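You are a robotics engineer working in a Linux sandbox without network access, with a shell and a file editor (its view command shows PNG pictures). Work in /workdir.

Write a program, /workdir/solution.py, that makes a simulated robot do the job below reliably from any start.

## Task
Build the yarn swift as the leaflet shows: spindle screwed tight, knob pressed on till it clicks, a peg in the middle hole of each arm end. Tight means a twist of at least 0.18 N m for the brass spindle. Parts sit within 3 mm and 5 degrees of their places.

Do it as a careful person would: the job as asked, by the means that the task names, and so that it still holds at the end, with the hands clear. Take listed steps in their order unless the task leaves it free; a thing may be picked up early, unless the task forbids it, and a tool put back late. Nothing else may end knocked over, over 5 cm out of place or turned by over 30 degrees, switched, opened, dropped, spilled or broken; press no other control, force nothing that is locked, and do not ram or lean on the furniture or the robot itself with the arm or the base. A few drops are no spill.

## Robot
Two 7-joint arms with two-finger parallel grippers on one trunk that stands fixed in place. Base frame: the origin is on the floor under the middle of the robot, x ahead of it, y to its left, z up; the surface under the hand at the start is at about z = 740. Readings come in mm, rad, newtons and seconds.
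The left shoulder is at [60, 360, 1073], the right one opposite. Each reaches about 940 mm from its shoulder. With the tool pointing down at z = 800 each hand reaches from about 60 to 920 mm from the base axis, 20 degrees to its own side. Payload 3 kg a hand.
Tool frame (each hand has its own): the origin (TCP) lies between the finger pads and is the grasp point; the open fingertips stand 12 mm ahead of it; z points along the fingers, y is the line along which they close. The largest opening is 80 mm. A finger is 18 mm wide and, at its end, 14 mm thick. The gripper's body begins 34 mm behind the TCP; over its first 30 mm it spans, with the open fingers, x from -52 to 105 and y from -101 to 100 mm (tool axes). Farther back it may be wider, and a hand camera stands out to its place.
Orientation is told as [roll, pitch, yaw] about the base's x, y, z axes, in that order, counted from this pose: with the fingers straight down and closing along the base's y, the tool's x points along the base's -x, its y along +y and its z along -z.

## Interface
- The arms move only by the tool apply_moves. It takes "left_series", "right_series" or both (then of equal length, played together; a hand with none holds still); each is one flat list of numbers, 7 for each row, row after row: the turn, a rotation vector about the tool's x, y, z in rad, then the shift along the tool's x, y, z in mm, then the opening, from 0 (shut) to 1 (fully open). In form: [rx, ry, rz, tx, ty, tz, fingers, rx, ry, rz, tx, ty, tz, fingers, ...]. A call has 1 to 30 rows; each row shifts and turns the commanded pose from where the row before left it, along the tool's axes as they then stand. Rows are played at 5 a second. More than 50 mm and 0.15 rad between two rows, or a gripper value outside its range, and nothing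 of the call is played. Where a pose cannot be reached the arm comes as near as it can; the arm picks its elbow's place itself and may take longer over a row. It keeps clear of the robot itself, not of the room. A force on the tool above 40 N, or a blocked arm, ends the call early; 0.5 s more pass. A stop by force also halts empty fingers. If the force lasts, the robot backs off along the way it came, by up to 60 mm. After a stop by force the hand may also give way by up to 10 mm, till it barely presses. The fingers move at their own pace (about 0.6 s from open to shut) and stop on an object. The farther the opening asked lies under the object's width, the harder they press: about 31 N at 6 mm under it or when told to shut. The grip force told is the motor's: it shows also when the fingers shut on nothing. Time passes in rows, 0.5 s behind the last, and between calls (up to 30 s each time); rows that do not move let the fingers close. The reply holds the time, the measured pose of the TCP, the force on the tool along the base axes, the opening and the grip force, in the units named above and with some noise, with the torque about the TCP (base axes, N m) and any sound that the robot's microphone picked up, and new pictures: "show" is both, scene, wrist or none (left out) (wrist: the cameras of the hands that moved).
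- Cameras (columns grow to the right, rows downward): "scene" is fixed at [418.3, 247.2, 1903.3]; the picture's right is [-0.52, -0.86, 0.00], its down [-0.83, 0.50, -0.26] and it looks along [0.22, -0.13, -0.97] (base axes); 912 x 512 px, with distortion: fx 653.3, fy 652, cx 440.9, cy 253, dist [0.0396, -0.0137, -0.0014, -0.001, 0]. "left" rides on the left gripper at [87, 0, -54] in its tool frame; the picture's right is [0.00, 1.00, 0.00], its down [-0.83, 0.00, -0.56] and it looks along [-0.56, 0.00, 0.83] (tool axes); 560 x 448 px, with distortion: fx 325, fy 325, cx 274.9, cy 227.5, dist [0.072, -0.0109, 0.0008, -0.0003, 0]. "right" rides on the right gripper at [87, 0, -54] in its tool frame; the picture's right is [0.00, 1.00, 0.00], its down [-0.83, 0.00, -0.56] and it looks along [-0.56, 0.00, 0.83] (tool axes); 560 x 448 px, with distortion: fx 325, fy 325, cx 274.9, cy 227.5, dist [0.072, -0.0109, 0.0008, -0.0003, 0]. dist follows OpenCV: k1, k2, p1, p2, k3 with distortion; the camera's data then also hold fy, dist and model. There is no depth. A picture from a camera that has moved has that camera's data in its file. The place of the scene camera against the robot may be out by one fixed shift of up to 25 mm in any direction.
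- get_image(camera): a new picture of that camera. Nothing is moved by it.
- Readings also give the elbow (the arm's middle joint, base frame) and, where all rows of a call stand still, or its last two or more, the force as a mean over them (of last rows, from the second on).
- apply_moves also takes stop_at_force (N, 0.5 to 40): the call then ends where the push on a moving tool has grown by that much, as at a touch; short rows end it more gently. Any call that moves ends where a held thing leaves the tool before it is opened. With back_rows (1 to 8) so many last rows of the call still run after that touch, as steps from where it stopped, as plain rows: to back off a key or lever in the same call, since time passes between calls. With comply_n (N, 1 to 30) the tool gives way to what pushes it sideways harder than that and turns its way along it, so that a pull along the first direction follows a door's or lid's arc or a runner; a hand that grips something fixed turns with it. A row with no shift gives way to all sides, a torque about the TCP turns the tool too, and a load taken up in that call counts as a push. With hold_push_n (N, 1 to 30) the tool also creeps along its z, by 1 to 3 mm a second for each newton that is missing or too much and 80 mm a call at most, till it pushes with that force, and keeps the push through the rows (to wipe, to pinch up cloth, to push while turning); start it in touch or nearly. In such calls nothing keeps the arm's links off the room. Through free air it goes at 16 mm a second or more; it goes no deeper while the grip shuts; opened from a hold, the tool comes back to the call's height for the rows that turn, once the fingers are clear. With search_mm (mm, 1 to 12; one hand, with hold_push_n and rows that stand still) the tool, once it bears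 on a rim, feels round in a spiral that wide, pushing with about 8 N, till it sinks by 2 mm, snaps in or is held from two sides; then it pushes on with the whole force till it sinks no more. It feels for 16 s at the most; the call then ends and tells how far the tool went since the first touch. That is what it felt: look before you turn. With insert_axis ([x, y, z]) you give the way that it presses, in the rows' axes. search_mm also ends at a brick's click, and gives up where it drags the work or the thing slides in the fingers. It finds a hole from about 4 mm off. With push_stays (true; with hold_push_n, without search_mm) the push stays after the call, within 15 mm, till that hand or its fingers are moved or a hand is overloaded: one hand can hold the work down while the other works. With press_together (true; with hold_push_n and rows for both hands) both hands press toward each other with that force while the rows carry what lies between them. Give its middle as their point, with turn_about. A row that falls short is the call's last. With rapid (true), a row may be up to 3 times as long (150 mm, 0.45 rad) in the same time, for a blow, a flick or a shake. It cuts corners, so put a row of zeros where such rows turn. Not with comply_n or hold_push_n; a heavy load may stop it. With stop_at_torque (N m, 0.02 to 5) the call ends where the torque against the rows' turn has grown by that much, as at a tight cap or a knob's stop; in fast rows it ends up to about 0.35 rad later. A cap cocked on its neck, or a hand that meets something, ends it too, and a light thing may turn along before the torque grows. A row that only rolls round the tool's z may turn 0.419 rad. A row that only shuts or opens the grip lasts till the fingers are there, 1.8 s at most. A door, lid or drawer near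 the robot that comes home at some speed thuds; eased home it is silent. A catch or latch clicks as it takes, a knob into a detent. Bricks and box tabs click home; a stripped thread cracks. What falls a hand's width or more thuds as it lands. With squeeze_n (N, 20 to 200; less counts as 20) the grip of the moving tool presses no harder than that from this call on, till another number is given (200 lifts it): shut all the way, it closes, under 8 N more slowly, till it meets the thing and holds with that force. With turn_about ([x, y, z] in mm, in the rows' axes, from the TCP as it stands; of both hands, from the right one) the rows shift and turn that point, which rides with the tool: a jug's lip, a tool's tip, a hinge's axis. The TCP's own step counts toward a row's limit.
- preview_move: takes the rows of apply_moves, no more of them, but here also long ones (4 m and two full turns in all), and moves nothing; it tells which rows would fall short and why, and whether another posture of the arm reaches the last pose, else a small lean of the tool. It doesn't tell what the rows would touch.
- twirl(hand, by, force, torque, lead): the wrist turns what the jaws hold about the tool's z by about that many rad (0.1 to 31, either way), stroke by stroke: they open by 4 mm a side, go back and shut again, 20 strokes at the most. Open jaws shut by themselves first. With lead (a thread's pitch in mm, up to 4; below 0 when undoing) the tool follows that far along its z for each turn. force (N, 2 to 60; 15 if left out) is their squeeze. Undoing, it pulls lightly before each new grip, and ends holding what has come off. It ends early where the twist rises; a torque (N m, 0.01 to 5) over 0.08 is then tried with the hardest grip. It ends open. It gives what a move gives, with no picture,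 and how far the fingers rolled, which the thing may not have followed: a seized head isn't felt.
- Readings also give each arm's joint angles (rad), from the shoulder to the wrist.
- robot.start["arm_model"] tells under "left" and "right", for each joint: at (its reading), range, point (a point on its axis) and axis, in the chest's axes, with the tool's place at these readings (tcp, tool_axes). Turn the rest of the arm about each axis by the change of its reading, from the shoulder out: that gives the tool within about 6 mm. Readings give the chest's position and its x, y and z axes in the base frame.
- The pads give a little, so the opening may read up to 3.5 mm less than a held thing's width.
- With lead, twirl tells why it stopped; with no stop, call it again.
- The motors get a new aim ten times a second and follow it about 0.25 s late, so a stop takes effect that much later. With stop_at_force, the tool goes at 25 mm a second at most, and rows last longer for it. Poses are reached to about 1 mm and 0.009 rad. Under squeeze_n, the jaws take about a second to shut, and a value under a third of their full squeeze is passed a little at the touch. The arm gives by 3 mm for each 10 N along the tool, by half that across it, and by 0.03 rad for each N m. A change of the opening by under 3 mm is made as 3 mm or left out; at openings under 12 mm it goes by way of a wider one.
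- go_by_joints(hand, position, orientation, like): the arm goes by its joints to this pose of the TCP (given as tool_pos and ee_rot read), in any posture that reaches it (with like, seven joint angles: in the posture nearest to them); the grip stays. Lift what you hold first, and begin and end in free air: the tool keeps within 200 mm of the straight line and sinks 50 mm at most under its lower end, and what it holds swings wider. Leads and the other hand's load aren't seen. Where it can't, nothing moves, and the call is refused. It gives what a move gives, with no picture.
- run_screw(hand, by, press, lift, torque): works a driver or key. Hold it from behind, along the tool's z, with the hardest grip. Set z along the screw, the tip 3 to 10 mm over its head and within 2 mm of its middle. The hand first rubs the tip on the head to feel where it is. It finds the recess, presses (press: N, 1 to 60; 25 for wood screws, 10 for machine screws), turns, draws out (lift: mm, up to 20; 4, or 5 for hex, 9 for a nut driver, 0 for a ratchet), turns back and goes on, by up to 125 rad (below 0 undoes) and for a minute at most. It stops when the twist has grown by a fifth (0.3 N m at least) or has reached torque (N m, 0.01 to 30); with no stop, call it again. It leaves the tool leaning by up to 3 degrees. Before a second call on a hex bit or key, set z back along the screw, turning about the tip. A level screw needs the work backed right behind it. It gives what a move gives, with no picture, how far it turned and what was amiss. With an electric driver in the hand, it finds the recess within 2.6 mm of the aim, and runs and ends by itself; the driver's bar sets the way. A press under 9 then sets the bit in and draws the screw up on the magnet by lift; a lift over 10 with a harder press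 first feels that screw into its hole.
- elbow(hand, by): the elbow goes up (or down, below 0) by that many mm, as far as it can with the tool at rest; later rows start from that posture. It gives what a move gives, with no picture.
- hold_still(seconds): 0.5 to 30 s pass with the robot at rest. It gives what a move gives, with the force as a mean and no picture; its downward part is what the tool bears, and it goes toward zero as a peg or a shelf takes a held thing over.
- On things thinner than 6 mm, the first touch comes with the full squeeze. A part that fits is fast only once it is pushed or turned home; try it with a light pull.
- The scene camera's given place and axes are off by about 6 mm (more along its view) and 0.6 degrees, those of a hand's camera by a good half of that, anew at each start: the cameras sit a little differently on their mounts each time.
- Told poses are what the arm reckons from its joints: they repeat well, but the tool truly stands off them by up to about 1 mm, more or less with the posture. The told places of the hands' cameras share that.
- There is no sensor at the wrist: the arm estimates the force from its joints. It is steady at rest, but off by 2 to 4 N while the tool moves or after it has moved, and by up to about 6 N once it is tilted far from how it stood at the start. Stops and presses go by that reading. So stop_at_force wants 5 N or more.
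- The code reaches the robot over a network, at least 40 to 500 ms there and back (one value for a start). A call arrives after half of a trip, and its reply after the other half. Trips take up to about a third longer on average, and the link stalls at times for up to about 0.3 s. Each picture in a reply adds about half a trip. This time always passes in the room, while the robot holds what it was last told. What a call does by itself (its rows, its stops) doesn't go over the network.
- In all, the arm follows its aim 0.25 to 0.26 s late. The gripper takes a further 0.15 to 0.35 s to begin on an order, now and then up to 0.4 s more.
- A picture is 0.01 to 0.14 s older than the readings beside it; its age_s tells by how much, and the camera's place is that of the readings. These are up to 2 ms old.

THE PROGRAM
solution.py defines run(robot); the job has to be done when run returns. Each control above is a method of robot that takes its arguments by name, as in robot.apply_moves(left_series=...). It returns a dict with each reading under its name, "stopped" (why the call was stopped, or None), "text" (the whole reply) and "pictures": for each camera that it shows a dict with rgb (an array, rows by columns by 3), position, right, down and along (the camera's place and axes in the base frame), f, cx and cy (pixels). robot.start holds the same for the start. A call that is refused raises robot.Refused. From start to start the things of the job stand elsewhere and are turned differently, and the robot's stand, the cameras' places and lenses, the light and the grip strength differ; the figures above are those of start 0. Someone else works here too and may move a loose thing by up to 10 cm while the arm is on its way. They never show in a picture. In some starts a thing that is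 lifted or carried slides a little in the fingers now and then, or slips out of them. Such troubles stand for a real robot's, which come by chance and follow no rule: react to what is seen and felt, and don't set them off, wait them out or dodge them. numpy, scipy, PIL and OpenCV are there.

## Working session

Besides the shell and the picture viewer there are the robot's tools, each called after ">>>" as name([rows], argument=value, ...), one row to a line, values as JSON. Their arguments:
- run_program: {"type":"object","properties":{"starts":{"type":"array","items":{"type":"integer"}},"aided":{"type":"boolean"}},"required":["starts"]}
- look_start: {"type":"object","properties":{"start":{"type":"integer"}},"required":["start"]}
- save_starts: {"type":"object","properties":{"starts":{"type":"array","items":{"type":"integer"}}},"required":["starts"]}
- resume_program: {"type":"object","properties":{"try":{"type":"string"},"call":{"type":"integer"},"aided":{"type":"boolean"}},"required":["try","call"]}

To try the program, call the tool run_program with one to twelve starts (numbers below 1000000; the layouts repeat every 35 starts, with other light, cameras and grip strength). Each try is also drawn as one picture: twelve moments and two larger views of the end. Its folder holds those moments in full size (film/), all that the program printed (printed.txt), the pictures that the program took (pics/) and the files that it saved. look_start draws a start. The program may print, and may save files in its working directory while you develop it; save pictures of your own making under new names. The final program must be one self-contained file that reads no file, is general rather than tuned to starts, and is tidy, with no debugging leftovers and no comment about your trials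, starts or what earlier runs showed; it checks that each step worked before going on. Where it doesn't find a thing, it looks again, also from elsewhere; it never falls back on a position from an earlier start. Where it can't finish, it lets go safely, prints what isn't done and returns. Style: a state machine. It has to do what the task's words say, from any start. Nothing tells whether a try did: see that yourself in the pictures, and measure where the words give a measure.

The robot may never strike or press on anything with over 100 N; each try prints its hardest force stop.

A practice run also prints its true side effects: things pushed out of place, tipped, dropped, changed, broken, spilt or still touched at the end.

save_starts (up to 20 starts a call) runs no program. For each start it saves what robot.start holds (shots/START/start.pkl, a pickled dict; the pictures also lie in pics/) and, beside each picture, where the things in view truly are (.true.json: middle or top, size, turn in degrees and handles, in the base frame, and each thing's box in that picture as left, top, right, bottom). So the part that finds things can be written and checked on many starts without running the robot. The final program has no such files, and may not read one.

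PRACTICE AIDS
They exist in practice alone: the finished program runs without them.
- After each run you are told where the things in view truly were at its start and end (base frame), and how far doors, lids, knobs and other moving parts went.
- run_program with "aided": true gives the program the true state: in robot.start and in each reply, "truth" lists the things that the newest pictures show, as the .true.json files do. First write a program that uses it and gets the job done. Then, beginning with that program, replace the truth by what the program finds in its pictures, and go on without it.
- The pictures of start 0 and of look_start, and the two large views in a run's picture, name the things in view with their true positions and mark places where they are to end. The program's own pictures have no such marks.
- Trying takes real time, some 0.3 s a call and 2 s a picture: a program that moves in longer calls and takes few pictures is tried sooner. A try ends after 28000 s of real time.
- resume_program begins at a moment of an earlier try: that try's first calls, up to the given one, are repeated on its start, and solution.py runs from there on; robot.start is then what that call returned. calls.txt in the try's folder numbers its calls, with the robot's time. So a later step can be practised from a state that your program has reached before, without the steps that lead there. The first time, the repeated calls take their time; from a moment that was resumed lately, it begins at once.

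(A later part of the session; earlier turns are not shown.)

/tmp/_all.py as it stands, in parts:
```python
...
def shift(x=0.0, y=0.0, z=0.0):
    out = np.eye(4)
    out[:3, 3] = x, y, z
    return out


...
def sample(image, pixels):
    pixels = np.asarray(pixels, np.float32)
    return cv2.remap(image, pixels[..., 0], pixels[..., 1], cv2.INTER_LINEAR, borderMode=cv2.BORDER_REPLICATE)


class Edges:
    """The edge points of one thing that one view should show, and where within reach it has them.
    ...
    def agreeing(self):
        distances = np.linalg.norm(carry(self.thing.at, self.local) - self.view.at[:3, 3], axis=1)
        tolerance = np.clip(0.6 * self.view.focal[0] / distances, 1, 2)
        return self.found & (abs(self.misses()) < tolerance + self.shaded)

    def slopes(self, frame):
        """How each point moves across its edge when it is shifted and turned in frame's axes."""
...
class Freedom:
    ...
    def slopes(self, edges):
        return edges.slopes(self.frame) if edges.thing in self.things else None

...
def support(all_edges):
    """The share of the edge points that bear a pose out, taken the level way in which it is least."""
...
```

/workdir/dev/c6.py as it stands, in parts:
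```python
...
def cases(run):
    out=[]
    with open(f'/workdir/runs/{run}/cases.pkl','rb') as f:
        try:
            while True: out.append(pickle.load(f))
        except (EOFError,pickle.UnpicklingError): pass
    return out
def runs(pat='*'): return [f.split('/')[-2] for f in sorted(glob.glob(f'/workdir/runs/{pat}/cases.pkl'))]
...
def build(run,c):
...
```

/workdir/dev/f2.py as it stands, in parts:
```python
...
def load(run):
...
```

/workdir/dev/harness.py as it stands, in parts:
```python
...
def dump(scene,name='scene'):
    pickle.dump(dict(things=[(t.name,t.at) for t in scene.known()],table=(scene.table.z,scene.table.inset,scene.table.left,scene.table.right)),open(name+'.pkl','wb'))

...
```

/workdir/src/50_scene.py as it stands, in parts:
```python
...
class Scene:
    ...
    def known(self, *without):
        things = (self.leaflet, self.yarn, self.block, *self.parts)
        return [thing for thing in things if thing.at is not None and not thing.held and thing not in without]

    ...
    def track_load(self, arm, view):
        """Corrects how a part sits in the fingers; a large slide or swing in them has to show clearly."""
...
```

>>> run_program(starts=[252,258,259,260,261,262,263,264,265,266,267,268])

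```text
start 252: the program ran to its end; ended at 508 s after 303 calls; force stops 0; side effects: none; picture: runs/043_start252/film.png
truly, at the start (base frame, mm): 
truly, at the end (base frame, mm): lower foot middle [591.0, 89.0, 750.0], turned 21.0 degrees; upper foot middle [590.0, 90.0, 750.0], turned -69.0 degrees; swift arm middle [590.0, 89.0, 801.0], turned 22.0 degrees; swift arm middle [590.0, 89.0, 801.0], turned -68.0 degrees; yarn peg middle [693.0, 130.0, 844.0], turned -69.0 degrees; yarn peg middle [632.0, -12.0, 844.0], turned -82.0 degrees; yarn peg middle [548.0, 191.0, 844.0], turned -67.0 degrees; yarn peg middle [488.0, 49.0, 844.0], turned -68.0 degrees; brass spindle middle [591.0, 89.0, 783.0], turned -86.0 degrees; top knob middle [591.0, 89.0, 828.0], turned 39.0 degrees; peg block middle [610.0, -144.0, 752.0], turned -93.0 degrees
pick: the lower arm is not where it was
The yarn swift is built.

start 258: the program ran to its end; ended at 630 s after 315 calls; force stops 0; side effects: none; picture: runs/043_start258/film.png
truly, at the start (base frame, mm): 
truly, at the end (base frame, mm): lower foot middle [547.0, 146.0, 750.0], turned -165.0 degrees; upper foot middle [546.0, 146.0, 750.0], turned -75.0 degrees; swift arm middle [546.0, 146.0, 801.0], turned 16.0 degrees; swift arm middle [546.0, 146.0, 801.0], turned -74.0 degrees; yarn peg middle [652.0, 176.0, 844.0], turned -75.0 degrees; yarn peg middle [576.0, 41.0, 844.0], turned -86.0 degrees; yarn peg middle [516.0, 252.0, 844.0], turned -89.0 degrees; yarn peg middle [441.0, 116.0, 844.0], turned -74.0 degrees; brass spindle middle [547.0, 146.0, 783.0], turned -87.0 degrees; top knob middle [547.0, 146.0, 828.0], turned 19.0 degrees; peg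 block middle [656.0, -108.0, 752.0], turned -104.0 degrees
The yarn swift is built.

start 259: the program ran to its end; ended at 509 s after 306 calls; force stops 0; side effects: none; picture: runs/043_start259/film.png
truly, at the start (base frame, mm): 
truly, at the end (base frame, mm): lower foot middle [563.0, 79.0, 750.0], turned 1.0 degrees; upper foot middle [563.0, 80.0, 750.0], turned -89.0 degrees; swift arm middle [563.0, 80.0, 801.0], turned 180.0 degrees; swift arm middle [563.0, 80.0, 801.0], turned -90.0 degrees; yarn peg middle [673.0, 80.0, 844.0], turned -45.0 degrees; yarn peg middle [564.0, -30.0, 844.0], turned -74.0 degrees; yarn peg middle [563.0, 190.0, 844.0], turned -121.0 degrees; yarn peg middle [453.0, 80.0, 844.0], turned -60.0 degrees; brass spindle middle [563.0, 79.0, 783.0], turned 171.0 degrees; top knob middle [563.0, 79.0, 828.0], turned -96.0 degrees; peg block middle [650.0, -264.0, 752.0], turned -101.0 degrees
pick: the spindle is not where it was
The yarn swift is built.

start 260: the program ran to its end; ended at 504 s after 304 calls; force stops 0; side effects: none; picture: runs/043_start260/film.png
truly, at the start (base frame, mm): 
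truly, at the end (base frame, mm): lower foot middle [635.0, 32.0, 750.0], turned 17.0 degrees; upper foot middle [634.0, 32.0, 750.0], turned -73.0 degrees; swift arm middle [635.0, 31.0, 801.0], turned 17.0 degrees; swift arm middle [635.0, 31.0, 801.0], turned -73.0 degrees; yarn peg middle [740.0, 64.0, 844.0], turned -41.0 degrees; yarn peg middle [667.0, -74.0, 844.0], turned -71.0 degrees; yarn peg middle [602.0, 136.0, 844.0], turned -28.0 degrees; yarn peg middle [530.0, -1.0, 844.0], turned -73.0 degrees; brass spindle middle [635.0, 32.0, 783.0], turned -108.0 degrees; top knob middle [635.0, 32.0, 828.0], turned 133.0 degrees; peg block middle [611.0, -287.0, 752.0], turned -101.0 degrees
The yarn swift is built.

start 261: the program ran to its end; ended at 668 s after 314 calls; force stops 0; side effects: none; picture: runs/043_start261/film.png
truly, at the start (base frame, mm): 
truly, at the end (base frame, mm): lower foot middle [637.0, 45.0, 750.0], turned 15.0 degrees; upper foot middle [637.0, 45.0, 750.0], turned -75.0 degrees; swift arm middle [637.0, 44.0, 801.0], turned -158.0 degrees; swift arm middle [638.0, 45.0, 801.0], turned -68.0 degrees; yarn peg middle [739.0, 85.0, 844.0], turned -69.0 degrees; yarn peg middle [678.0, -58.0, 844.0], turned -83.0 degrees; yarn peg middle [597.0, 147.0, 844.0], turned -128.0 degrees; yarn peg middle [535.0, 3.0, 844.0], turned -68.0 degrees; brass spindle middle [637.0, 45.0, 783.0], turned -119.0 degrees; top knob middle [637.0, 45.0, 828.0], turned 114.0 degrees; peg block middle [653.0, -208.0, 752.0], turned -93.0 degrees
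pick: the upper foot is not where it was
The yarn swift is built.

start 262: the program ran to its end; ended at 524 s after 306 calls; force stops 0; side effects: none; picture: runs/043_start262/film.png
truly, at the start (base frame, mm): 
truly, at the end (base frame, mm): lower foot middle [595.0, 1.0, 750.0], turned 29.0 degrees; upper foot middle [594.0, 0.0, 750.0], turned -61.0 degrees; swift arm middle [594.0, 0.0, 801.0], turned -152.0 degrees; swift arm middle [595.0, 0.0, 801.0], turned -62.0 degrees; yarn peg middle [692.0, 51.0, 844.0], turned -32.0 degrees; yarn peg middle [646.0, -97.0, 844.0], turned -77.0 degrees; yarn peg middle [543.0, 98.0, 844.0], turned -17.0 degrees; yarn peg middle [497.0, -51.0, 844.0], turned -32.0 degrees; brass spindle middle [595.0, 1.0, 783.0], turned -87.0 degrees; top knob middle [595.0, 1.0, 828.0], turned -53.0 degrees; peg block middle [620.0, -346.0, 752.0], turned -59.0 degrees
The yarn swift is built.

start 263: the program ran to its end; ended at 496 s after 296 calls; force stops 0; side effects: none; picture: runs/043_start263/film.png
truly, at the start (base frame, mm): 
truly, at the end (base frame, mm): lower foot middle [592.0, -89.0, 750.0], turned 7.0 degrees; upper foot middle [592.0, -89.0, 750.0], turned -83.0 degrees; swift arm middle [591.0, -88.0, 801.0], turned 13.0 degrees; swift arm middle [592.0, -88.0, 801.0], turned -77.0 degrees; yarn peg middle [699.0, -64.0, 844.0], turned -48.0 degrees; yarn peg middle [616.0, -196.0, 844.0], turned -92.0 degrees; yarn peg middle [567.0, 19.0, 844.0], turned -33.0 degrees; yarn peg middle [484.0, -113.0, 844.0], turned -47.0 degrees; brass spindle middle [592.0, -89.0, 783.0], turned 29.0 degrees; top knob middle [592.0, -89.0, 828.0], turned 12.0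 degrees; peg block middle [610.0, -375.0, 752.0], turned -85.0 degrees
The yarn swift is built.

start 264: the program ran to its end; ended at 578 s after 312 calls; force stops 0; side effects: none; picture: runs/043_start264/film.png
truly, at the start (base frame, mm): 
truly, at the end (base frame, mm): lower foot middle [622.0, 15.0, 750.0], turned -129.0 degrees; upper foot middle [621.0, 15.0, 750.0], turned -39.0 degrees; swift arm middle [622.0, 15.0, 801.0], turned 50.0 degrees; swift arm middle [622.0, 15.0, 801.0], turned -39.0 degrees; yarn peg middle [707.0, -55.0, 844.0], turned -53.0 degrees; yarn peg middle [693.0, 100.0, 844.0], turned -85.0 degrees; yarn peg middle [552.0, -69.0, 844.0], turned -129.0 degrees; yarn peg middle [537.0, 85.0, 844.0], turned -69.0 degrees; brass spindle middle [622.0, 15.0, 783.0], turned -111.0 degrees; top knob middle [622.0, 15.0, 828.0], turned -121.0 degrees; peg block middle [603.0, -290.0, 752.0], turned -121.0 degrees
The yarn swift is built.

start 265: the program ran to its end; ended at 656 s after 346 calls; force stops 0; side effects: none; picture: runs/043_start265/film.png
truly, at the start (base frame, mm): 
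truly, at the end (base frame, mm): lower foot middle [577.0, 31.0, 750.0], turned -177.0 degrees; upper foot middle [577.0, 32.0, 750.0], turned -87.0 degrees; swift arm middle [577.0, 31.0, 801.0], turned 3.0 degrees; swift arm middle [577.0, 31.0, 801.0], turned -87.0 degrees; yarn peg middle [687.0, 36.0, 844.0], turned -43.0 degrees; yarn peg middle [582.0, -79.0, 844.0], turned -74.0 degrees; yarn peg middle [571.0, 141.0, 844.0], turned -28.0 degrees; yarn peg middle [467.0, 26.0, 844.0], turned -31.0 degrees; brass spindle middle [577.0, 31.0, 783.0], turned -34.0 degrees; top knob middle [577.0, 31.0, 828.0], turned -25.0 degrees; peg block middle [750.0, -236.0, 752.0], turned -63.0 degrees
place: the lower foot slipped out of the fingers
pick: the lower arm slipped out of the fingers
The yarn swift is built.

start 266: the program ran to its end; ended at 556 s after 313 calls; force stops 0; side effects: none; picture: runs/043_start266/film.png
truly, at the start (base frame, mm): 
truly, at the end (base frame, mm): lower foot middle [654.0, -71.0, 750.0], turned -143.0 degrees; upper foot middle [654.0, -71.0, 750.0], turned -53.0 degrees; swift arm middle [654.0, -71.0, 801.0], turned 37.0 degrees; swift arm middle [654.0, -71.0, 801.0], turned -53.0 degrees; yarn peg middle [742.0, -6.0, 844.0], turned -53.0 degrees; yarn peg middle [720.0, -159.0, 844.0], turned -83.0 degrees; yarn peg middle [588.0, 17.0, 844.0], turned -39.0 degrees; yarn peg middle [566.0, -137.0, 844.0], turned -53.0 degrees; brass spindle middle [654.0, -71.0, 783.0], turned 55.0 degrees; top knob middle [654.0, -71.0, 828.0], turned 6.0 degrees; peg block middle [764.0, -363.0, 752.0], turned -77.0 degrees
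The yarn swift is built.

start 267: the program ran to its end; ended at 580 s after 307 calls; force stops 0; side effects: none; picture: runs/043_start267/film.png
truly, at the start (base frame, mm): 
truly, at the end (base frame, mm): lower foot middle [652.0, 30.0, 750.0], turned -144.0 degrees; upper foot middle [651.0, 30.0, 750.0], turned -54.0 degrees; swift arm middle [651.0, 30.0, 801.0], turned -144.0 degrees; swift arm middle [651.0, 30.0, 801.0], turned -54.0 degrees; yarn peg middle [740.0, 94.0, 844.0], turned -69.0 degrees; yarn peg middle [716.0, -59.0, 844.0], turned -84.0 degrees; yarn peg middle [586.0, 119.0, 844.0], turned -39.0 degrees; yarn peg middle [562.0, -35.0, 844.0], turned -68.0 degrees; brass spindle middle [652.0, 30.0, 783.0], turned -95.0 degrees; top knob middle [652.0, 30.0, 828.0], turned -138.0 degrees; peg block middle [668.0, -215.0, 752.0], turned -95.0 degrees
The yarn swift is built.

start 268: the program ran to its end; ended at 1298 s after 501 calls; force stops 0; side effects: none; picture: runs/043_start268/film.png
truly, at the start (base frame, mm): 
truly, at the end (base frame, mm): lower foot middle [470.0, 84.0, 750.0], turned -158.0 degrees; upper foot middle [470.0, 84.0, 750.0], turned -68.0 degrees; swift arm middle [470.0, 84.0, 801.0], turned -159.0 degrees; swift arm middle [470.0, 84.0, 801.0], turned -69.0 degrees; yarn peg middle [572.0, 124.0, 844.0], turned -29.0 degrees; yarn peg middle [509.0, -19.0, 844.0], turned -63.0 degrees; yarn peg middle [430.0, 187.0, 844.0], turned -29.0 degrees; yarn peg middle [367.0, 44.0, 844.0], turned -9.0 degrees; brass spindle middle [470.0, 84.0, 783.0], turned -138.0 degrees; top knob middle [470.0, 84.0, 828.0], turned -50.0 degrees; peg block middle [715.0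, -208.0, 752.0], turned -59.0 degrees
place: the lower arm did not go in
search: it found no way there; nothing moved
search: it found no way there; nothing moved
search: it found no way there; nothing moved
search: the left hand did not get through: out of reach
search: the left hand did not get through: out of reach
recover: the lower arm slipped out of the fingers
The yarn swift is built.
```

```bash
cd /workdir/runs/043_start268; ls . film | head -40; head -c 600 calls.txt; grep -n -i "go_by\|elbow\|refus" calls.txt | cut -c1-260 | head -40
```

```text
.:
calls.txt
film
film.png
pics
printed.txt
solution.py

film:
00_0s.png
01_39s.png
02_91s.png
03_141s.png
04_200s.png
05_287s.png
06_400s.png
07_580s.png
08_833s.png
09_977s.png
10_1146s.png
11_1298s.png
1 1.1 s apply_moves
2 3.5 s apply_moves
3 4.6 s apply_moves
4 7.0 s apply_moves
5 9.3 s apply_moves
6 9.5 s get_image
7 12.6 s apply_moves
8 12.8 s get_image
9 16.1 s apply_moves
10 16.4 s get_image
11 19.9 s apply_moves
12 20.1 s get_image
13 23.4 s apply_moves
14 23.7 s get_image
15 26.7 s apply_moves
16 28.9 s apply_moves
17 29.1 s get_image
18 32.0 s apply_moves
19 32.2 s get_image
20 35.5 s apply_moves
21 35.8 s get_image
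22 39.1 s apply_moves
23 39.4 s get_image
24 42.7 s apply_moves
25 42.9 s get_image
26 46.2 s apply_moves
27 68.0 s apply_moves
28 73.2 s apply_moves
29 73.5 s get_image87:87 189.1 s elbow
88:88 190.4 s go_by_joints
219:219 519.3 s elbow
223:223 525.2 s elbow
225:225 529.3 s elbow
229:229 535.2 s elbow
230:230 541.0 s go_by_joints
288:288 800.6 s elbow
289:289 802.2 s go_by_joints
```

View /workdir/runs/043_start268/film.png

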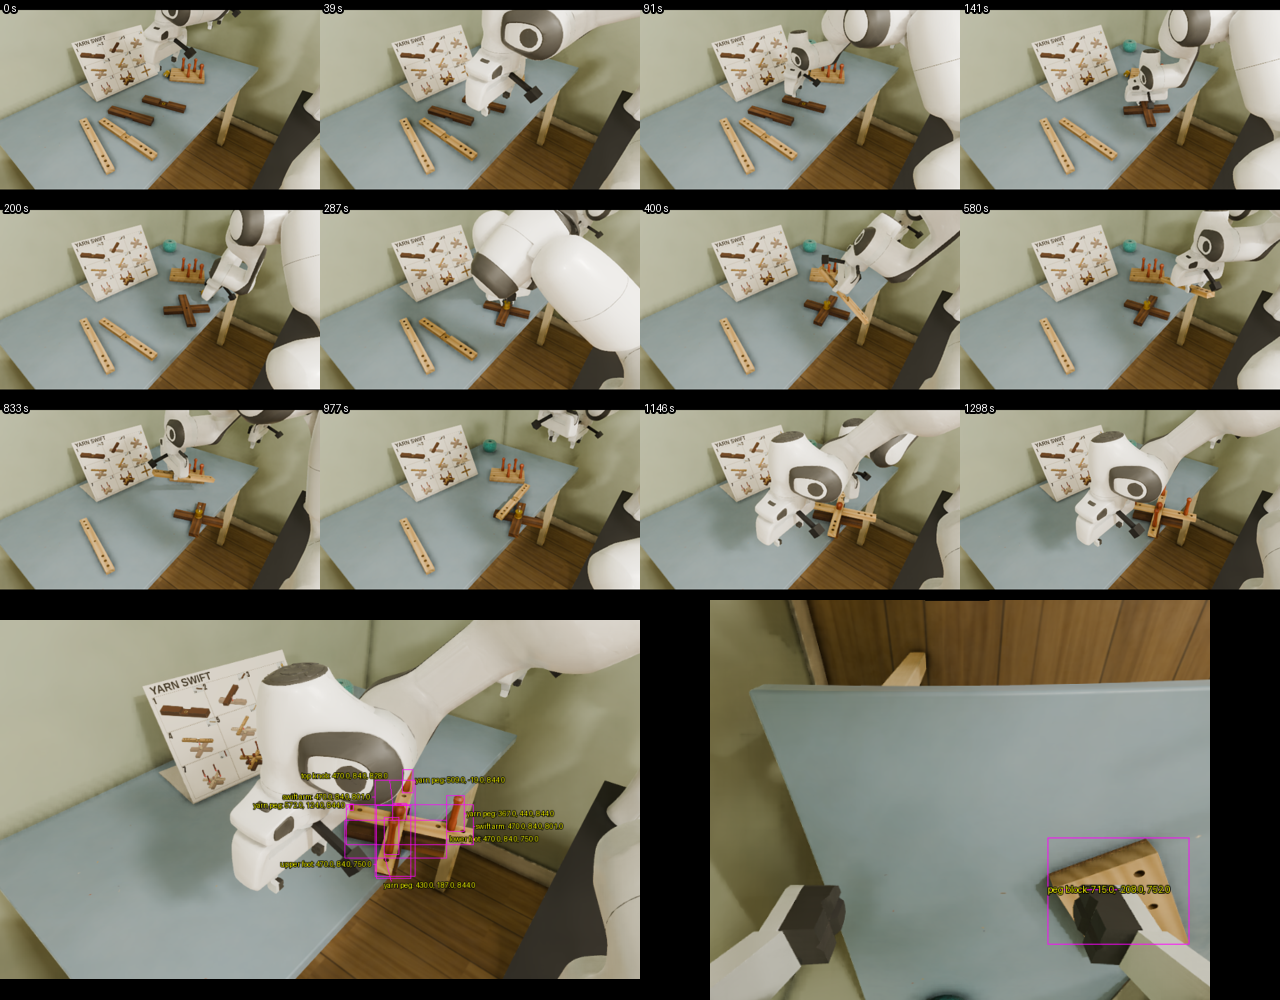

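```bash
cd /workdir/runs/043_start268; ls pics | sed -n '1,6p'; ls pics | wc -l; cat pics/$(ls pics | grep json | sed -n 40p); echo; sed -n '150,330p' calls.txt | awk '{printf "%s:%s%s ", $1,int($2),($4=="get_image"?"P":$4=="apply_moves"?"":$4)} END{print ""}'
```

```text
000_left.json
000_left.png
000_right.json
000_right.png
000_scene.json
000_scene.png
274
{"position": [487.2, 47.8, 940.7], "right": [-0.1887, 0.982, 0.002], "down": [0.8143, 0.1553, 0.5593], "along": [0.549, 0.107, -0.8289], "f": 325.0, "cx": 274.9, "cy": 227.5, "fy": 325.0, "dist": [0.072, -0.0109, 0.0008, -0.0003, 0], "model": "radial", "age_s": 0.107}
150:314 151:316 152:318 153:319 154:321 155:322 156:323 157:325 158:326 159:327 160:329 161:330 162:331 163:332 164:333 165:335 166:337 167:337P 168:341 169:341P 170:343 171:347 172:349 173:351 174:352 175:352P 176:356 177:356P 178:358 179:359 180:359P 181:362 182:379 183:381 184:383 185:385 186:386P 187:389 188:390P 189:397 190:399 191:399P 192:406 193:407P 194:410 195:410P 196:418 197:418P 198:425 199:428 200:428P 201:442 202:445 203:445P 204:452 205:454 206:454P 207:469 208:470P 209:473 210:474P 211:491 212:492P 213:494 214:494P 215:509 216:509P 217:517 218:518 219:519elbow 220:521 221:522P 222:523 223:525elbow 224:527 225:529elbow 226:531 227:531P 228:534 229:535elbow 230:541go_by_joints 231:546 232:546P 233:554 234:556 235:556P 236:563 237:564P 238:568 239:569P 240:580 241:580P 242:582 243:582P 244:594 245:595P 246:602 247:604 248:604P 249:617 250:619 251:619P 252:625 253:626P 254:644 255:644P 256:646 257:647P 258:665 259:667 260:667P 261:674 262:676 263:676P 264:693 265:700 266:701 267:702P 268:705 269:705P 270:723 271:726 272:726P 273:734 274:735 275:735P 276:747 277:747P 278:750 279:750P 280:760 281:761P 282:765 283:766P 284:788 285:790 286:795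 287:799 288:800elbow 289:802go_by_joints 290:806 291:806P 292:813 293:813P 294:818 295:818P 296:824 297:824P 298:833 299:833P 300:835 301:835P 302:843 303:843P 304:846 305:846P 306:858 307:860 308:860P 309:862 310:862P 311:875 312:878 313:878P 314:883 315:883P 316:902 317:906 318:906P 319:912 320:912P 321:924 322:924P 323:927 324:927P 325:939 326:940P 327:942 328:942P 329:967 330:967P 
```

```bash
cd /workdir/runs/043_start268; python3 - <<'E'
import json,glob,numpy as np,cv2
calls=[l.split() for l in open('calls.txt')]
P=[(int(c[0]),float(c[1])) for c in calls if c[3]=='get_image']
F=sorted(f for f in glob.glob('pics/*.png') if not f.startswith('pics/000'))
print(len(P),len(F))
sel=[]
for (n,t),f in zip(P,F):
    if 165<n<345:
        j=json.load(open(f[:-3]+'json')); print(n,int(t),f[5:-4],np.round(j['position']).astype(int),np.round(j['along'],1),end=' | ')
        if n in (169,175,177,180,186,188,191,216,232,266,267,291): sel.append((n,f))
ims=[]
for n,f in sel:
    im=cv2.resize(cv2.imread(f)[::-1,::-1],None,fx=.55,fy=.55,interpolation=cv2.INTER_AREA).copy(); cv2.putText(im,str(n),(5,20),0,.7,(0,255,255),2); ims.append(im)
while len(ims)%4: ims.append(ims[0]*0)
cv2.imwrite('/tmp/a.png',np.vstack([np.hstack(ims[i:i+4]) for i in range(0,len(ims),4)]))
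E
```

```text
134 134
167 337 200_left [464  91 915] [ 0.5 -0.2 -0.8] | 169 341 202_left [579 371 878] [ 0.6  0.  -0.8] | 175 352 208_left [579 371 866] [ 0.6 -0.  -0.8] | 177 356 211_left [529  14 904] [ 0.5  0.1 -0.8] | 180 359 214_left [490  47 894] [ 0.5  0.1 -0.8] | 186 386 221_left [487  48 941] [ 0.5  0.1 -0.8] | 188 390 223_left [ 618  -14 1046] [ 0.1  0.1 -1. ] | 191 399 226_left [ 518  162 1047] [-0.1 -0.  -1. ] | 193 407 229_left [ 440   39 1106] [ 0.  -0.1 -1. ] | 195 410 231_left [710 152 998] [-0.3 -0.5 -0.8] | 197 418 233_left [ 742 -106 1046] [-0.1 -0.  -1. ] | 200 428 237_left [ 616 -183 1046] [ 0.   0.1 -1. ] | 203 445 240_left [ 802 -139 1175] [-0.1  0.  -1. ] | 206 454 244_left [ 526 -201  998] [ 0.5  0.3 -0.8] | 208 470 246_left [ 341  123 1030] [ 0.2 -0.3 -0.9] | 210 474 248_left [390 -77 997] [ 0.5  0.3 -0.8] | 212 492 251_left [ 823   56 1031] [-0.3 -0.2 -0.9] | 214 494 253_left [852 192 998] [-0.6 -0.  -0.8] | 216 509 255_left [ 565  -68 1174] [-0.1  0.1 -1. ] | 221 522 262_left [ 362  433 1039] [ 0.6  0.  -0.8] | 227 531 270_left [ 364  433 1068] [ 0.6  0.  -0.8] | 232 546 276_left [ 518  162 1046] [-0.1 -0.  -1. ] | 235 556 279_left [ 619  -14 1045] [ 0.1  0.1 -1. ] | 237 564 281_left [ 443   32 1046] [ 0.  -0.1 -1. ] | 239 569 283_left [708 162 996] [-0.6 -0.  -0.8] | 241 580 286_left [288  86 997] [ 0.5 -0.3 -0.8] | 243 582 288_left [387 258 997] [ 0.5 -0.3 -0.8] | 245 595 290_left [ 743 -105 1047] [-0.1 -0.  -1. ] | 248 604 293_left [ 616 -182 1046] [ 0.1  0.1 -1. ] | 251 619 297_left [ 699  -99 1176] [-0.1 -0.  -1. ] | 253 626 299_left [ 525 -203  998] [ 0.5  0.3 -0.8] | 255 644 301_left [ 823   55 1030] [-0.3 -0.2 -0.9] | 257 647 303_left [851 192 998] [-0.6 -0.  -0.8] | 260 667 307_left [ 380 -111 1045] [ 0.1  0.1 -1. ] | 263 676 310_left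 [ 522  -29 1173] [-0.1 -0.  -1. ] | 267 702 315_left [ 676 -240 1174] [-0.1  0.1 -1. ] | 269 705 317_left [ 763   24 1152] [-0.3 -0.2 -0.9] | 272 726 320_left [ 580  341 1046] [-0.   0.1 -1. ] | 275 735 323_left [473 508 997] [-0.3 -0.5 -0.8] | 277 747 326_left [ 787  341 1047] [ 0.  -0.1 -1. ] | 279 750 328_left [ 651  451 1030] [-0.2 -0.3 -0.9] | 281 761 330_left [ 933  193 1106] [-0.1 -0.  -1. ] | 283 766 332_left [ 695  244 1106] [ 0.3 -0.5 -0.8] | 291 806 341_left [ 517  -42 1045] [ 0.1  0.  -1. ] | 293 813 343_left [ 519  164 1046] [-0.1 -0.1 -1. ] | 295 818 345_left [ 644   34 1046] [-0.  -0.1 -1. ] | 297 824 347_left [355  65 999] [ 0.5  0.3 -0.8] | 299 833 350_left [645 183 998] [-0.3 -0.5 -0.8] | 301 835 352_left [379 253 998] [-0.  -0.6 -0.8] | 303 843 354_left [ 787   -8 1033] [-0.3 -0.  -0.9] | 305 846 356_left [ 787  191 1030] [-0.3  0.  -0.9] | 308 860 359_left [ 552 -209 1045] [ 0.1  0.1 -1. ] | 310 862 361_left [ 381 -110 1048] [ 0.   0.1 -1. ] | 313 878 365_left [ 665 -232 1045] [-0.1  0.  -1. ] | 315 883 367_left [ 622  -50 1177] [-0.  -0.1 -1. ] | 318 906 370_left [ 581  341 1045] [-0.   0.1 -1. ] | 320 912 372_left [ 452  415 1046] [ 0.1 -0.  -1. ] | 322 924 374_left [ 788  342 1045] [ 0.  -0.1 -1. ] | 324 927 377_left [683 507 997] [-0.3 -0.5 -0.8] | 326 940 379_left [ 934  191 1103] [-0.1  0.  -1. ] | 328 942 381_left [ 879  -10 1105] [-0.1  0.  -1. ] | 330 967 383_left [ 326 -152 1105] [ 0.5 -0.3 -0.8] | 337 981 391_left [ 511  -42 1191] [-0.3 -0.5 -0.8] | 339 986 393_left [ 456  -94 1046] [ 0.1  0.  -1. ] | 342 995 396_left [ 625 -172  999] [-0.5  0.3 -0.8] | 
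```

View /tmp/a.png

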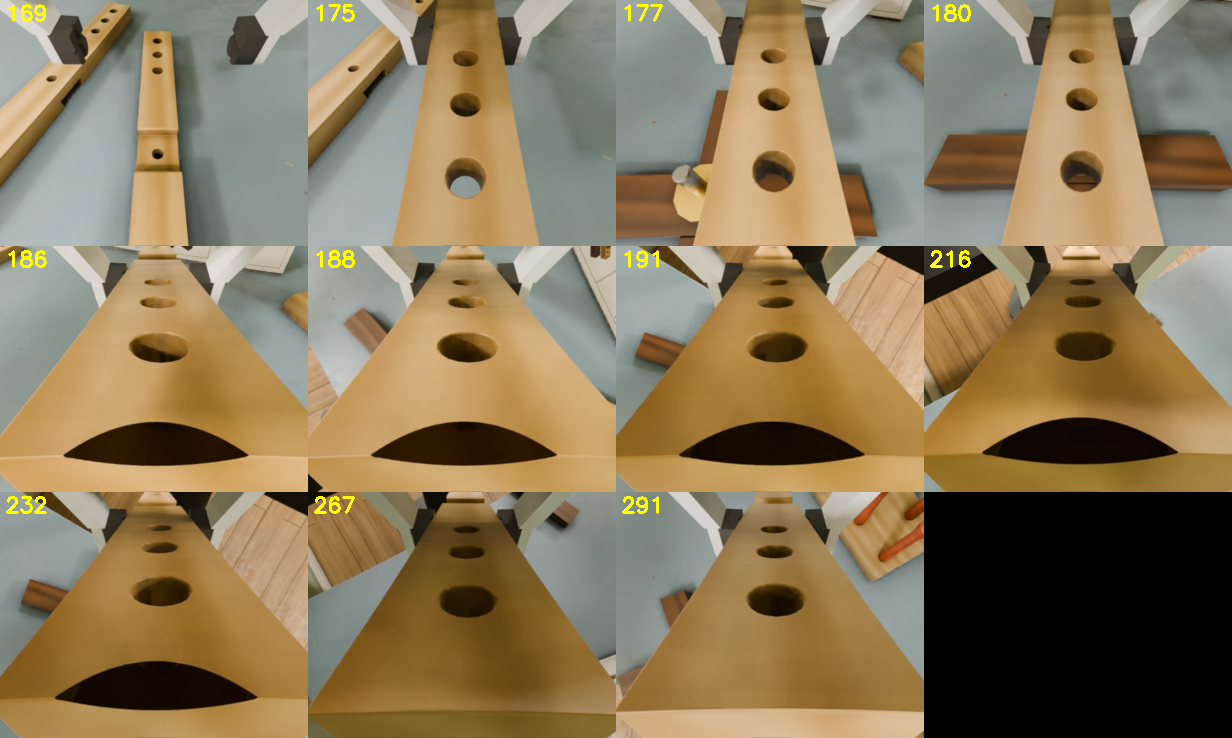

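```bash
cd /workdir/dev; cat rec.py; echo ------; cat c6.py; echo ------; cat c13.py | head -40; ls ../runs/*/cases.pkl | wc -l
```

```text
# ======== records the vision calls
_CASES=open('cases.pkl','wb'); _SHAPES={v:k for k,v in dict(LOWER_FOOT=LOWER_FOOT,UPPER_FOOT=UPPER_FOOT,LOWER_ARM=LOWER_ARM,UPPER_ARM=UPPER_ARM,SPINDLE=SPINDLE,KNOB=KNOB,PEG=PEG,F1=FINGERS[1],F2=FINGERS[-1]).items()}
_COUNT=Counter(); _vi=Arm.view_in
def vi(s,reply):
    v=_vi(s,reply); v.tag=(s.name,_COUNT[s.name]); _COUNT[s.name]+=1; return v
Arm.view_in=vi
def _all(s): return [s.leaflet,s.yarn,s.block,*s.parts]
def _case(kind,s,thing,views,**more):
    T=_all(s)
    return dict(kind=kind,n=SPY.n,z=s.table.z,thing=T.index(thing),things=[(None if t.at is None else t.at.copy(),T.index(t.on) if t.on else None,t.held) for t in T],
      views=[dict(tag=v.tag,told=v.told,mount=v.camera.mount.copy(),tint=v.camera.table_tint,jitter=v.jitter.copy(),focal=v.focal,centre=v.centre,lens=v.lens,hand=[(_SHAPES[h.shape],h.at.copy()) for h in v.hand]) for v in views],**more)
def _rec(name):
    f=getattr(Scene,name)
    def g(s,thing,views,*a,**k):
        c=_case(name,s,thing.load if name=='track_load' else thing,[views] if name=='track_load' else views,a=a,k=k)
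        if name=='track_load': c.update(tool=thing.tool.copy())
        c['r']=f(s,thing,views,*a,**k); c['after']=[None if t.at is None else t.at.copy() for t in _all(s)]
        pickle.dump(c,_CASES); _CASES.flush(); return c['r']
    setattr(Scene,name,g)
for _n in ('track','find','track_load'): _rec(_n)
------
# experiments on recorded vision calls
import glob,pickle,numpy as np,sys,os,cv2,functools
SRC=os.environ.get('SRC','/workdir/src')
_ns={'__name__':'s'}
exec(compile(''.join(open(f).read() for f in sorted(glob.glob(SRC+'/[0-9]*.py'))),'sol','exec'),_ns); globals().update({k:v for k,v in _ns.items() if not k.startswith('__')})
np.set_printoptions(suppress=True,linewidth=200,precision=2)
SH=dict(F1=FINGERS[1],F2=FINGERS[-1])
@functools.lru_cache(None)
def files(run,k): return sorted(glob.glob(f'/workdir/runs/{run}/pics/*_{k}.png'),key=lambda f:int(os.path.basename(f).split('_')[0]))
@functools.lru_cache(8)
def cases(run):
    out=[]
    with open(f'/workdir/runs/{run}/cases.pkl','rb') as f:
        try:
            while True: out.append(pickle.load(f))
        except (EOFError,pickle.UnpicklingError): pass
    return out
def runs(pat='*'): return [f.split('/')[-2] for f in sorted(glob.glob(f'/workdir/runs/{pat}/cases.pkl'))]
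def alls(s): return [s.leaflet,s.yarn,s.block,*s.parts]
def build(run,c):
    sc=Scene(); T=alls(sc)
    z,sc.table.inset,sc.table.left,sc.table.right=pickle.load(open(f'/workdir/runs/{run}/scene.pkl','rb'))['table']; sc.table.z=c['z']
    for t,(at,on,held) in zip(T,c['things']): t.at,t.on,t.held=None if at is None else at.copy(),None if on is None else T[on],held
    V=[]
    for d in c['views']:
        cam=Camera(); cam.mount=d['mount']; cam.table_tint=d['tint']; k,i=d['tag']; t=d['told']
        v=View(dict(rgb=cv2.imread(files(run,k)[i])[:,:,::-1],f=d['focal'][0],fy=d['focal'][1],cx=d['centre'][0],cy=d['centre'][1],dist=d['lens'],position=t[:3,3],right=t[:3,0],down=t[:3,1],along=t[:3,2]),cam,[Thing('h',SH.get(n) or _ns[n],at) for n,at in d['hand']])
        v.jitter=d['jitter']; V.append(v)
    return sc,T[c['thing']],V
def get(run,n,kind='track',i=0): return build(run,[c for c in cases(run) if c['n']==n and c['kind']==kind][i])
def overlay(view,things,scene,around=None,size=90,scale=4):
    im=cv2.resize(view.rgb.astype(np.uint8)[:,:,::-1],None,fx=scale,fy=scale,interpolation=cv2.INTER_CUBIC)
    for t in things:
        e=Edges(view,t,scene,2)
        for p,ok,f in zip(view.pixels(carry(t.at,e.local)),e.agreeing(),e.found):
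            cv2.circle(im,tuple(int(round(x)) for x in ((p+.5)*scale-.5)*16),18,(0,255,0) if ok else (0,255,255) if f else (255,0,255),-1,cv2.LINE_AA,4)
    if around is not None:
        c=(view.pixels(around)*scale).astype(int); r=int(size*scale); im=np.pad(im,((r,r),(r,r),(0,0))); c=np.clip(c,0,(560*scale,448*scale)); im=im[c[1]:c[1]+2*r,c[0]:c[0]+2*r]
    return np.ascontiguousarray(im[::-1,::-1])
def mid(t): return carry(t.at,t.shape.core.mean(0))
def mont(ims,cols):
    ims=ims+[ims[0]*0]*(-len(ims)%cols); cv2.imwrite('/tmp/a.png',np.vstack([np.hstack(ims[i:i+cols]) for i in range(0,len(ims),cols)]))
------
# spindle insertions: last in-hand picture before lowering, and the outcome
from c6 import *
import re
def insertions(pat):
    for run in runs(pat):
        L=open(f'/workdir/runs/{run}/log.txt').read().split('\n'); n=0; plan=''; pic=0
        for l in L:
            m=re.match(r'#(\d+) pic',l)
            if m: pic=int(m.group(1))
            if l.startswith('   plan spindle'): plan=l[16:]
            if l.startswith('   LOWER spindle') and '>' in plan:
                v=re.findall(r'-?\d+\.?\d*',l); yield run,pic,plan,int(v[0]),np.array(v[1:4],float)
if __name__=='__main__':
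    ims=[]
    for run,pic,plan,calls,d in insertions('0[34][901]*'):
        C=[c for c in cases(run) if c['n']==pic and c['kind']=='track_load']
        if not C: continue
        c=C[0]; sc,t,V=build(run,c); t.at=c['after'][c['thing']]
        print(run[-3:],pic,re.sub(r' g\d+ c\d+','',plan),calls,d,'%.2f'%c['r'])
        im=overlay(V[0],[t],[t],carry(t.at,(0,0,45)),55,2); cv2.putText(im,'%s %d %.0f'%(run[-3:],calls,d[2]),(2,210),0,.6,(0,0,255) if calls>1 else (255,255,255),2); ims.append(im)
    mont(ims[:42],7)
70
```

```bash
cd /workdir/dev; cat > c17.py <<'E'
# bars in the hand: does a shift along the length show?
from c6 import *
import types,random
def fake(t,c):
    a=types.SimpleNamespace(load=t,tool=c['tool'],hold=None); a.take=lambda p,h:None; return a
def lengthwise(e,t):
    w=(e.slopes(t.at)[:,0]); a=np.linalg.norm(e.slopes(t.at)[:,:2],axis=1); w=(w/np.maximum(a,1e-9))**2
    return (w*e.agreeing()).sum(), w.sum()
def barcases(pat):
    for run in runs(pat):
        for c in cases(run):
            if c['kind']=='track_load' and c['thing'] in (3,4,6,7): yield run,c
if __name__=='__main__':
    R=[]
    for run,c in barcases('0[34]*'):
        sc,t,V=build(run,c); t.at=c['after'][c['thing']]
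        e=Edges(V[0],t,[*sc.known(),t],2); g,n=lengthwise(e,t)
        R.append((run,c['n'],t.name,c['r'],support([e]),g,n,(inverse(t.at)@c['tool'])[0,3]))
    pickle.dump(R,open('/tmp/R.pkl','wb'))
    for name in ('lower foot','upper foot','lower arm','upper arm'):
        S=sorted([r for r in R if r[2]==name],key=lambda r:r[4]); print(name,len(S),'n',np.percentile([r[6] for r in S],(0,5,50,100)),'sup',np.percentile([r[4] for r in S],(2,5,10,50)))
        for r in S[:8]: print('   ',r[0],r[1],np.array(r[3:]))
E
OMP_NUM_THREADS=1 timeout 550 python3 c17.py
```

```text
lower foot 141 n [21.68 22.39 23.49 44.4 ] sup [0.77 0.8  0.81 0.84]
    037_start169 56 [ 0.73  0.54 22.51 41.5  51.15]
    038_start172 39 [ 0.82  0.77 18.46 23.41 33.26]
    042_start255 40 [ 0.9   0.77 18.54 23.49 34.1 ]
    039_start192 42 [ 0.85  0.77 18.54 23.49 33.32]
    041_start245 39 [ 0.84  0.77 18.51 23.46 33.73]
    039_start188 43 [ 0.89  0.77 19.42 24.4  32.39]
    040_start183 39 [ 0.9   0.78 19.59 24.38 33.49]
    039_start192 44 [ 0.91  0.8  19.51 23.49 32.86]
upper foot 226 n [ 9.93  9.94  9.96 32.25] sup [0.08 0.17 0.75 0.92]
    042_start252 87 [ 0.15  0.07  0.    9.95 34.1 ]
    042_start252 71 [ 0.17  0.08  0.    9.95 34.1 ]
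    042_start252 73 [ 0.14  0.08  0.    9.95 34.1 ]
    042_start252 89 [ 0.14  0.08  0.    9.94 34.1 ]
    042_start252 69 [ 0.17  0.08  0.    9.95 34.1 ]
    042_start252 85 [ 0.13  0.08  0.    9.95 34.1 ]
    042_start252 75 [ 0.15  0.08  0.    9.95 34.1 ]
    042_start252 78 [ 0.22  0.08  0.    9.94 34.1 ]
lower arm 227 n [ 9.69 12.23 12.27 26.83] sup [0.54 0.6  0.61 0.77]
    042_start249 167 [  0.75   0.5   12.36  24.77 -29.74]
    039_start193 159 [ 0.84  0.52  6.51 12.28 30.32]
    039_start202 170 [ 0.87  0.54  6.75 12.28 29.56]
    042_start254 152 [ 0.88  0.54  6.74 12.28 30.19]
    039_start202 172 [ 0.87  0.54  6.74 12.28 29.12]
    041_start245 226 [ 0.84  0.54  6.77 12.31 30.2 ]
    041_start245 229 [ 0.84  0.54  6.78 12.31 31.43]
    040_start177 169 [ 0.85  0.54  6.79 12.33 30.52]
upper arm 217 n [ 0.02  9.93  9.96 29.63] sup [0.53 0.67 0.75 0.92]
    040_start185 219 [ 0.35  0.21  1.53 10.   47.54]
    042_start253 194 [ 0.58  0.44  5.03  9.98 31.14]
    040_start185 203 [  0.86   0.5    0.03   0.03 -29.44]
    040_start185 205 [  0.84   0.5    0.02   0.02 -29.43]
    039_start192 204 [ 0.74  0.52  5.23  9.95 29.65]
    041_start236 350 [ 0.77  0.54  7.91 14.92 46.92]
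    039_start188 200 [ 0.55  0.55  8.99  9.94 28.16]
    037_start142 219 [ 0.68  0.55  5.72  9.95 30.38]
```

```bash
cd /workdir/dev; cat > c18.py <<'E'
from c17 import *
from multiprocessing import Pool
def one(a):
    run,i=a; c=cases(run)[i]; out=[]
    for d in (-70,-50,-25,-12,-6,-3,3,6,12,25,50,70):
        sc,t,V=build(run,c); true=c['after'][c['thing']]; t.at=true@shift(d)
        sh=sc.track_load(fake(t,c),V[0]); e=Edges(V[0],t,[*sc.known(),t],2)
        out.append((run,c['n'],t.name,d,(inverse(true)@t.at)[0,3],sh,support([e]),lengthwise(e,t)[1]))
    return out
if __name__=='__main__':
    J=[(run,i) for run in runs('04[012]*') if '252' not in run for i,c in enumerate(cases(run)) if c['kind']=='track_load' and c['thing'] in (3,4,6,7)]
    random.seed(1); J=sorted(random.sample(J,100))
    R=sum(Pool(2).map(one,J),[]); pickle.dump(R,open('/tmp/N.pkl','wb'))
    for name in ('lower foot','upper foot','lower arm','upper arm'):
        for d in sorted({r[3] for r in R}):
            S=[r for r in R if r[2]==name and r[3]==d]; W=[r for r in S if abs(r[4])>1.5]
            print(name,d,'n',len(S),'wrong',len(W),'sup',np.percentile([r[6] for r in W],(0,50,90,100)) if W else '','share',np.percentile([r[5] for r in W],(50,)) if W else '')
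E
OMP_NUM_THREADS=1 timeout 570 python3 c18.py
```

```text
lower foot -70 n 26 wrong 26 sup [0.04 0.04 0.08 0.54] share [0.28]
lower foot -50 n 26 wrong 26 sup [0.03 0.05 0.16 0.36] share [0.23]
lower foot -25 n 26 wrong 26 sup [0.04 0.06 0.25 0.29] share [0.33]
lower foot -12 n 26 wrong 23 sup [0.06 0.35 0.51 0.53] share [0.51]
lower foot -6 n 26 wrong 12 sup [0.06 0.27 0.4  0.41] share [0.49]
lower foot -3 n 26 wrong 1 sup [0.33 0.33 0.33 0.33] share [0.62]
lower foot 3 n 26 wrong 5 sup [0.26 0.28 0.75 0.76] share [0.66]
lower foot 6 n 26 wrong 10 sup [0.04 0.74 0.78 0.79] share [0.77]
lower foot 12 n 26 wrong 4 sup [0.04 0.38 0.77 0.79] share [0.6]
lower foot 25 n 26 wrong 26 sup [0.04 0.3  0.48 0.55] share [0.42]
lower foot 50 n 26 wrong 26 sup [0.04 0.07 0.13 0.2 ] share [0.24]
lower foot 70 n 26 wrong 26 sup [0.02 0.04 0.06 0.09] share [0.19]
upper foot -70 n 28 wrong 28 sup [0.05 0.05 0.14 0.23] share [0.48]
upper foot -50 n 28 wrong 28 sup [0.03 0.07 0.15 0.16] share [0.53]
upper foot -25 n 28 wrong 28 sup [0.03 0.08 0.08 0.08] share [0.54]
upper foot -12 n 28 wrong 28 sup [0.08 0.08 0.08 0.09] share [0.55]
upper foot -6 n 28 wrong 27 sup [0.08 0.23 0.34 0.39] share [0.59]
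upper foot -3 n 28 wrong 27 sup [0.09 0.28 0.4  0.41] share [0.64]
upper foot 3 n 28 wrong 27 sup [0.09 0.09 0.18 0.32] share [0.59]
upper foot 6 n 28 wrong 28 sup [0.08 0.08 0.08 0.71] share [0.56]
upper foot 12 n 28 wrong 27 sup [0.08 0.08 0.08 0.09] share [0.55]
upper foot 25 n 28 wrong 28 sup [0.04 0.08 0.09 0.12] share [0.54]
upper foot 50 n 28 wrong 28 sup [0.04 0.09 0.14 0.38] share [0.57]
upper foot 70 n 28 wrong 28 sup [0.03 0.03 0.09 0.13] share [0.41]
lower arm -70 n 22 wrong 22 sup [0.03 0.04 0.05 0.07] share [0.34]
lower arm -50 n 22 wrong 22 sup [0.03 0.04 0.07 0.3 ] share [0.23]
lower arm -25 n 22 wrong 22 sup [0.04 0.06 0.07 0.66] share [0.26]
lower arm -12 n 22 wrong 22 sup [0.04 0.07 0.32 0.32] share [0.47]
lower arm -6 n 22 wrong 14 sup [0.1  0.37 0.42 0.5 ] share [0.58]
lower arm -3 n 22 wrong 16 sup [0.16 0.22 0.32 0.4 ] share [0.64]
lower arm 3 n 22 wrong 13 sup [0.07 0.09 0.18 0.27] share [0.63]
lower arm 6 n 22 wrong 1 sup [0.07 0.07 0.07 0.07] share [0.51]
lower arm 12 n 22 wrong 0 sup  share 
lower arm 25 n 22 wrong 22 sup [0.07 0.38 0.47 0.52] share [0.41]
lower arm 50 n 22 wrong 22 sup [0.04 0.04 0.09 0.28] share [0.3]
lower arm 70 n 22 wrong 22 sup [0.02 0.1  0.15 0.2 ] share [0.36]
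upper arm -70 n 24 wrong 24 sup [0.04 0.05 0.2  0.5 ] share [0.32]
upper arm -50 n 24 wrong 24 sup [0.03 0.04 0.2  0.37] share [0.29]
upper arm -25 n 24 wrong 24 sup [0.05 0.06 0.14 0.43] share [0.38]
upper arm -12 n 24 wrong 24 sup [0.04 0.08 0.09 0.5 ] share [0.45]
upper arm -6 n 24 wrong 24 sup [0.12 0.17 0.34 0.5 ] share [0.49]
upper arm -3 n 24 wrong 23 sup [0.1  0.3  0.41 0.5 ] share [0.54]
upper arm 3 n 24 wrong 23 sup [0.08 0.09 0.23 0.5 ] share [0.49]
upper arm 6 n 24 wrong 23 sup [0.08 0.08 0.09 0.5 ] share [0.45]
upper arm 12 n 24 wrong 23 sup [0.08 0.08 0.09 0.5 ] share [0.45]
upper arm 25 n 24 wrong 24 sup [0.06 0.07 0.28 0.5 ] share [0.43]
upper arm 50 n 24 wrong 24 sup [0.04 0.04 0.07 0.5 ] share [0.3]
upper arm 70 n 24 wrong 24 sup [0.02 0.05 0.05 0.5 ] share [0.32]
```

```bash
cd /workdir; cat > solution.py <<'E'
import numpy as np
def run(robot):
    def show(t,r): print(t,r['left_tool_pos'],r['left_ee_rot'],r['left_joint angles'],r['left_elbow'],r['stopped'])
    r=robot.start; show('start',r)
    print(robot.start.get('arm_model',{}).get('left',{}).get('range'))
    nat=[0.1,0.0,0.0,2.2,0.0,0.95,0.1]
    for i in range(3):
        try:
            r=robot.go_by_joints(hand='left',position=r['left_tool_pos'],orientation=r['left_ee_rot'],like=nat); show('gbj',r); break
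        except robot.Refused as e: print('refused',e)
        r=robot.elbow(hand='left',by=200); show('elbow',r)
E
```

```text
(no output)
```

>>> resume_program(try="043_start268", call=218)

```text
start 268: the program ran to its end; ended at 524 s after 1 calls; force stops 0; side effects: sw arm low is still touched; picture: runs/044_start268/film.png
truly, at the start (base frame, mm): 
truly, at the end (base frame, mm): 
start [448.4, 432.4, 955.2] [0.003, 0.0, 0.002] [-2.447, 0.428, 2.22, 2.683, -0.49, 0.789, 0.18] [36.2, 464.9, 1380.8] None
[[-2.86234, 2.86234], [-1.72788, 1.72788], [-2.86234, 2.86234], [0.10472, 3.03687], [-2.86234, 2.86234], [-0.57596, 3.12414], [-3.64774, 2.07694]]
gbj [448.5, 432.3, 954.8] [0.0, 0.002, 0.002] [-0.284, -0.272, 0.105, 2.704, 0.042, 0.712, -0.213] [57.0, 350.2, 1399.0] None
```

```bash
cd /workdir; cat > solution.py <<'E'
import numpy as np
def run(robot):
    r=robot.start
    h='left' if abs(r['left_joint angles'][2])>0.6 else 'right'
    def show(t,r): print(h,t,r['clock'],r[h+'_tool_pos'],r[h+'_ee_rot'],r[h+'_joint angles'],r[h+'_elbow'],r['stopped'],r['text'][-150:] if t!='start' else '')
    show('start',r)
    nat=[0.1,0.0,0.0,2.2,0.0,0.95,0.1]
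    r=robot.elbow(hand=h,by=200); show('elbow',r)
    try: r=robot.go_by_joints(hand=h,position=r[h+'_tool_pos'],orientation=r[h+'_ee_rot'],like=nat); show('gbj',r)
    except robot.Refused as e: print('refused',e)
E
cd runs; grep -h -B1 -A1 ' elbow ' 04[012]*/log.txt | grep '^#' | grep -o '^#[0-9]* [a-z_0-9]* [lr]\|q \[[^]]*\]\|REFUSED.*' | paste -sd' ' | fold -w 230 | head -30
```

```text
#33 elbow r q [ 0.19 -0.29 -0.39] #34 go_by_joints r q [-0.18 -0.27  0.  ] #104 elbow r q [ 0.5  -0.35 -0.72] #105 go_by_joints r q [ 0.04 -0.28 -0.24] #337 elbow r q [ 0.31 -0.3  -0.52] #338 go_by_joints r q [-0.18 -0.27  0.  ] #
215 elbow l q [-0.61 -0.28  0.45] #216 go_by_joints l q [-0.17 -0.26 -0.02] #232 elbow l q [-2.57  0.36  2.35] #233 go_by_joints l q [ 0.05 -0.27 -0.24] #249 elbow r q [ 0.49 -0.34 -0.59] #250 go_by_joints r q [-0.07 -0.29  0.  ] 
#52 elbow l q [ 0.47 -0.34 -0.69] #53 go_by_joints l q [ 0.04 -0.28 -0.24] #348 elbow l q [-2.63  0.34  2.42] #349 go_by_joints l q [ 0.04 -0.27 -0.23] #88 elbow r q [ 0.51 -0.35 -0.72] #89 go_by_joints r q [ 0.04 -0.28 -0.24] #83
 elbow r q [ 0.27 -0.31 -0.48] #84 go_by_joints r q [-0.18 -0.28  0.  ] #258 elbow l q [-0.08 -0.26 -0.11] #259 go_by_joints l q [-0.17 -0.26 -0.01] #162 elbow r q [ 0.02 -0.26 -0.21] #163 go_by_joints r q [-0.15 -0.26 -0.04] #33 
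elbow r q [ 0.2  -0.29 -0.4 ] #34 go_by_joints r q [-0.18 -0.27 -0.  ] #220 elbow r q [ 0.25 -0.29 -0.46] #221 go_by_joints r q [-0.18 -0.26  0.  ] #95 elbow r q [ 0.51 -0.35 -0.72] #96 go_by_joints r q [ 0.05 -0.28 -0.24] #33 elb
ow r q [ 0.18 -0.29 -0.38] #34 go_by_joints r q [-0.16 -0.27 -0.02]
```

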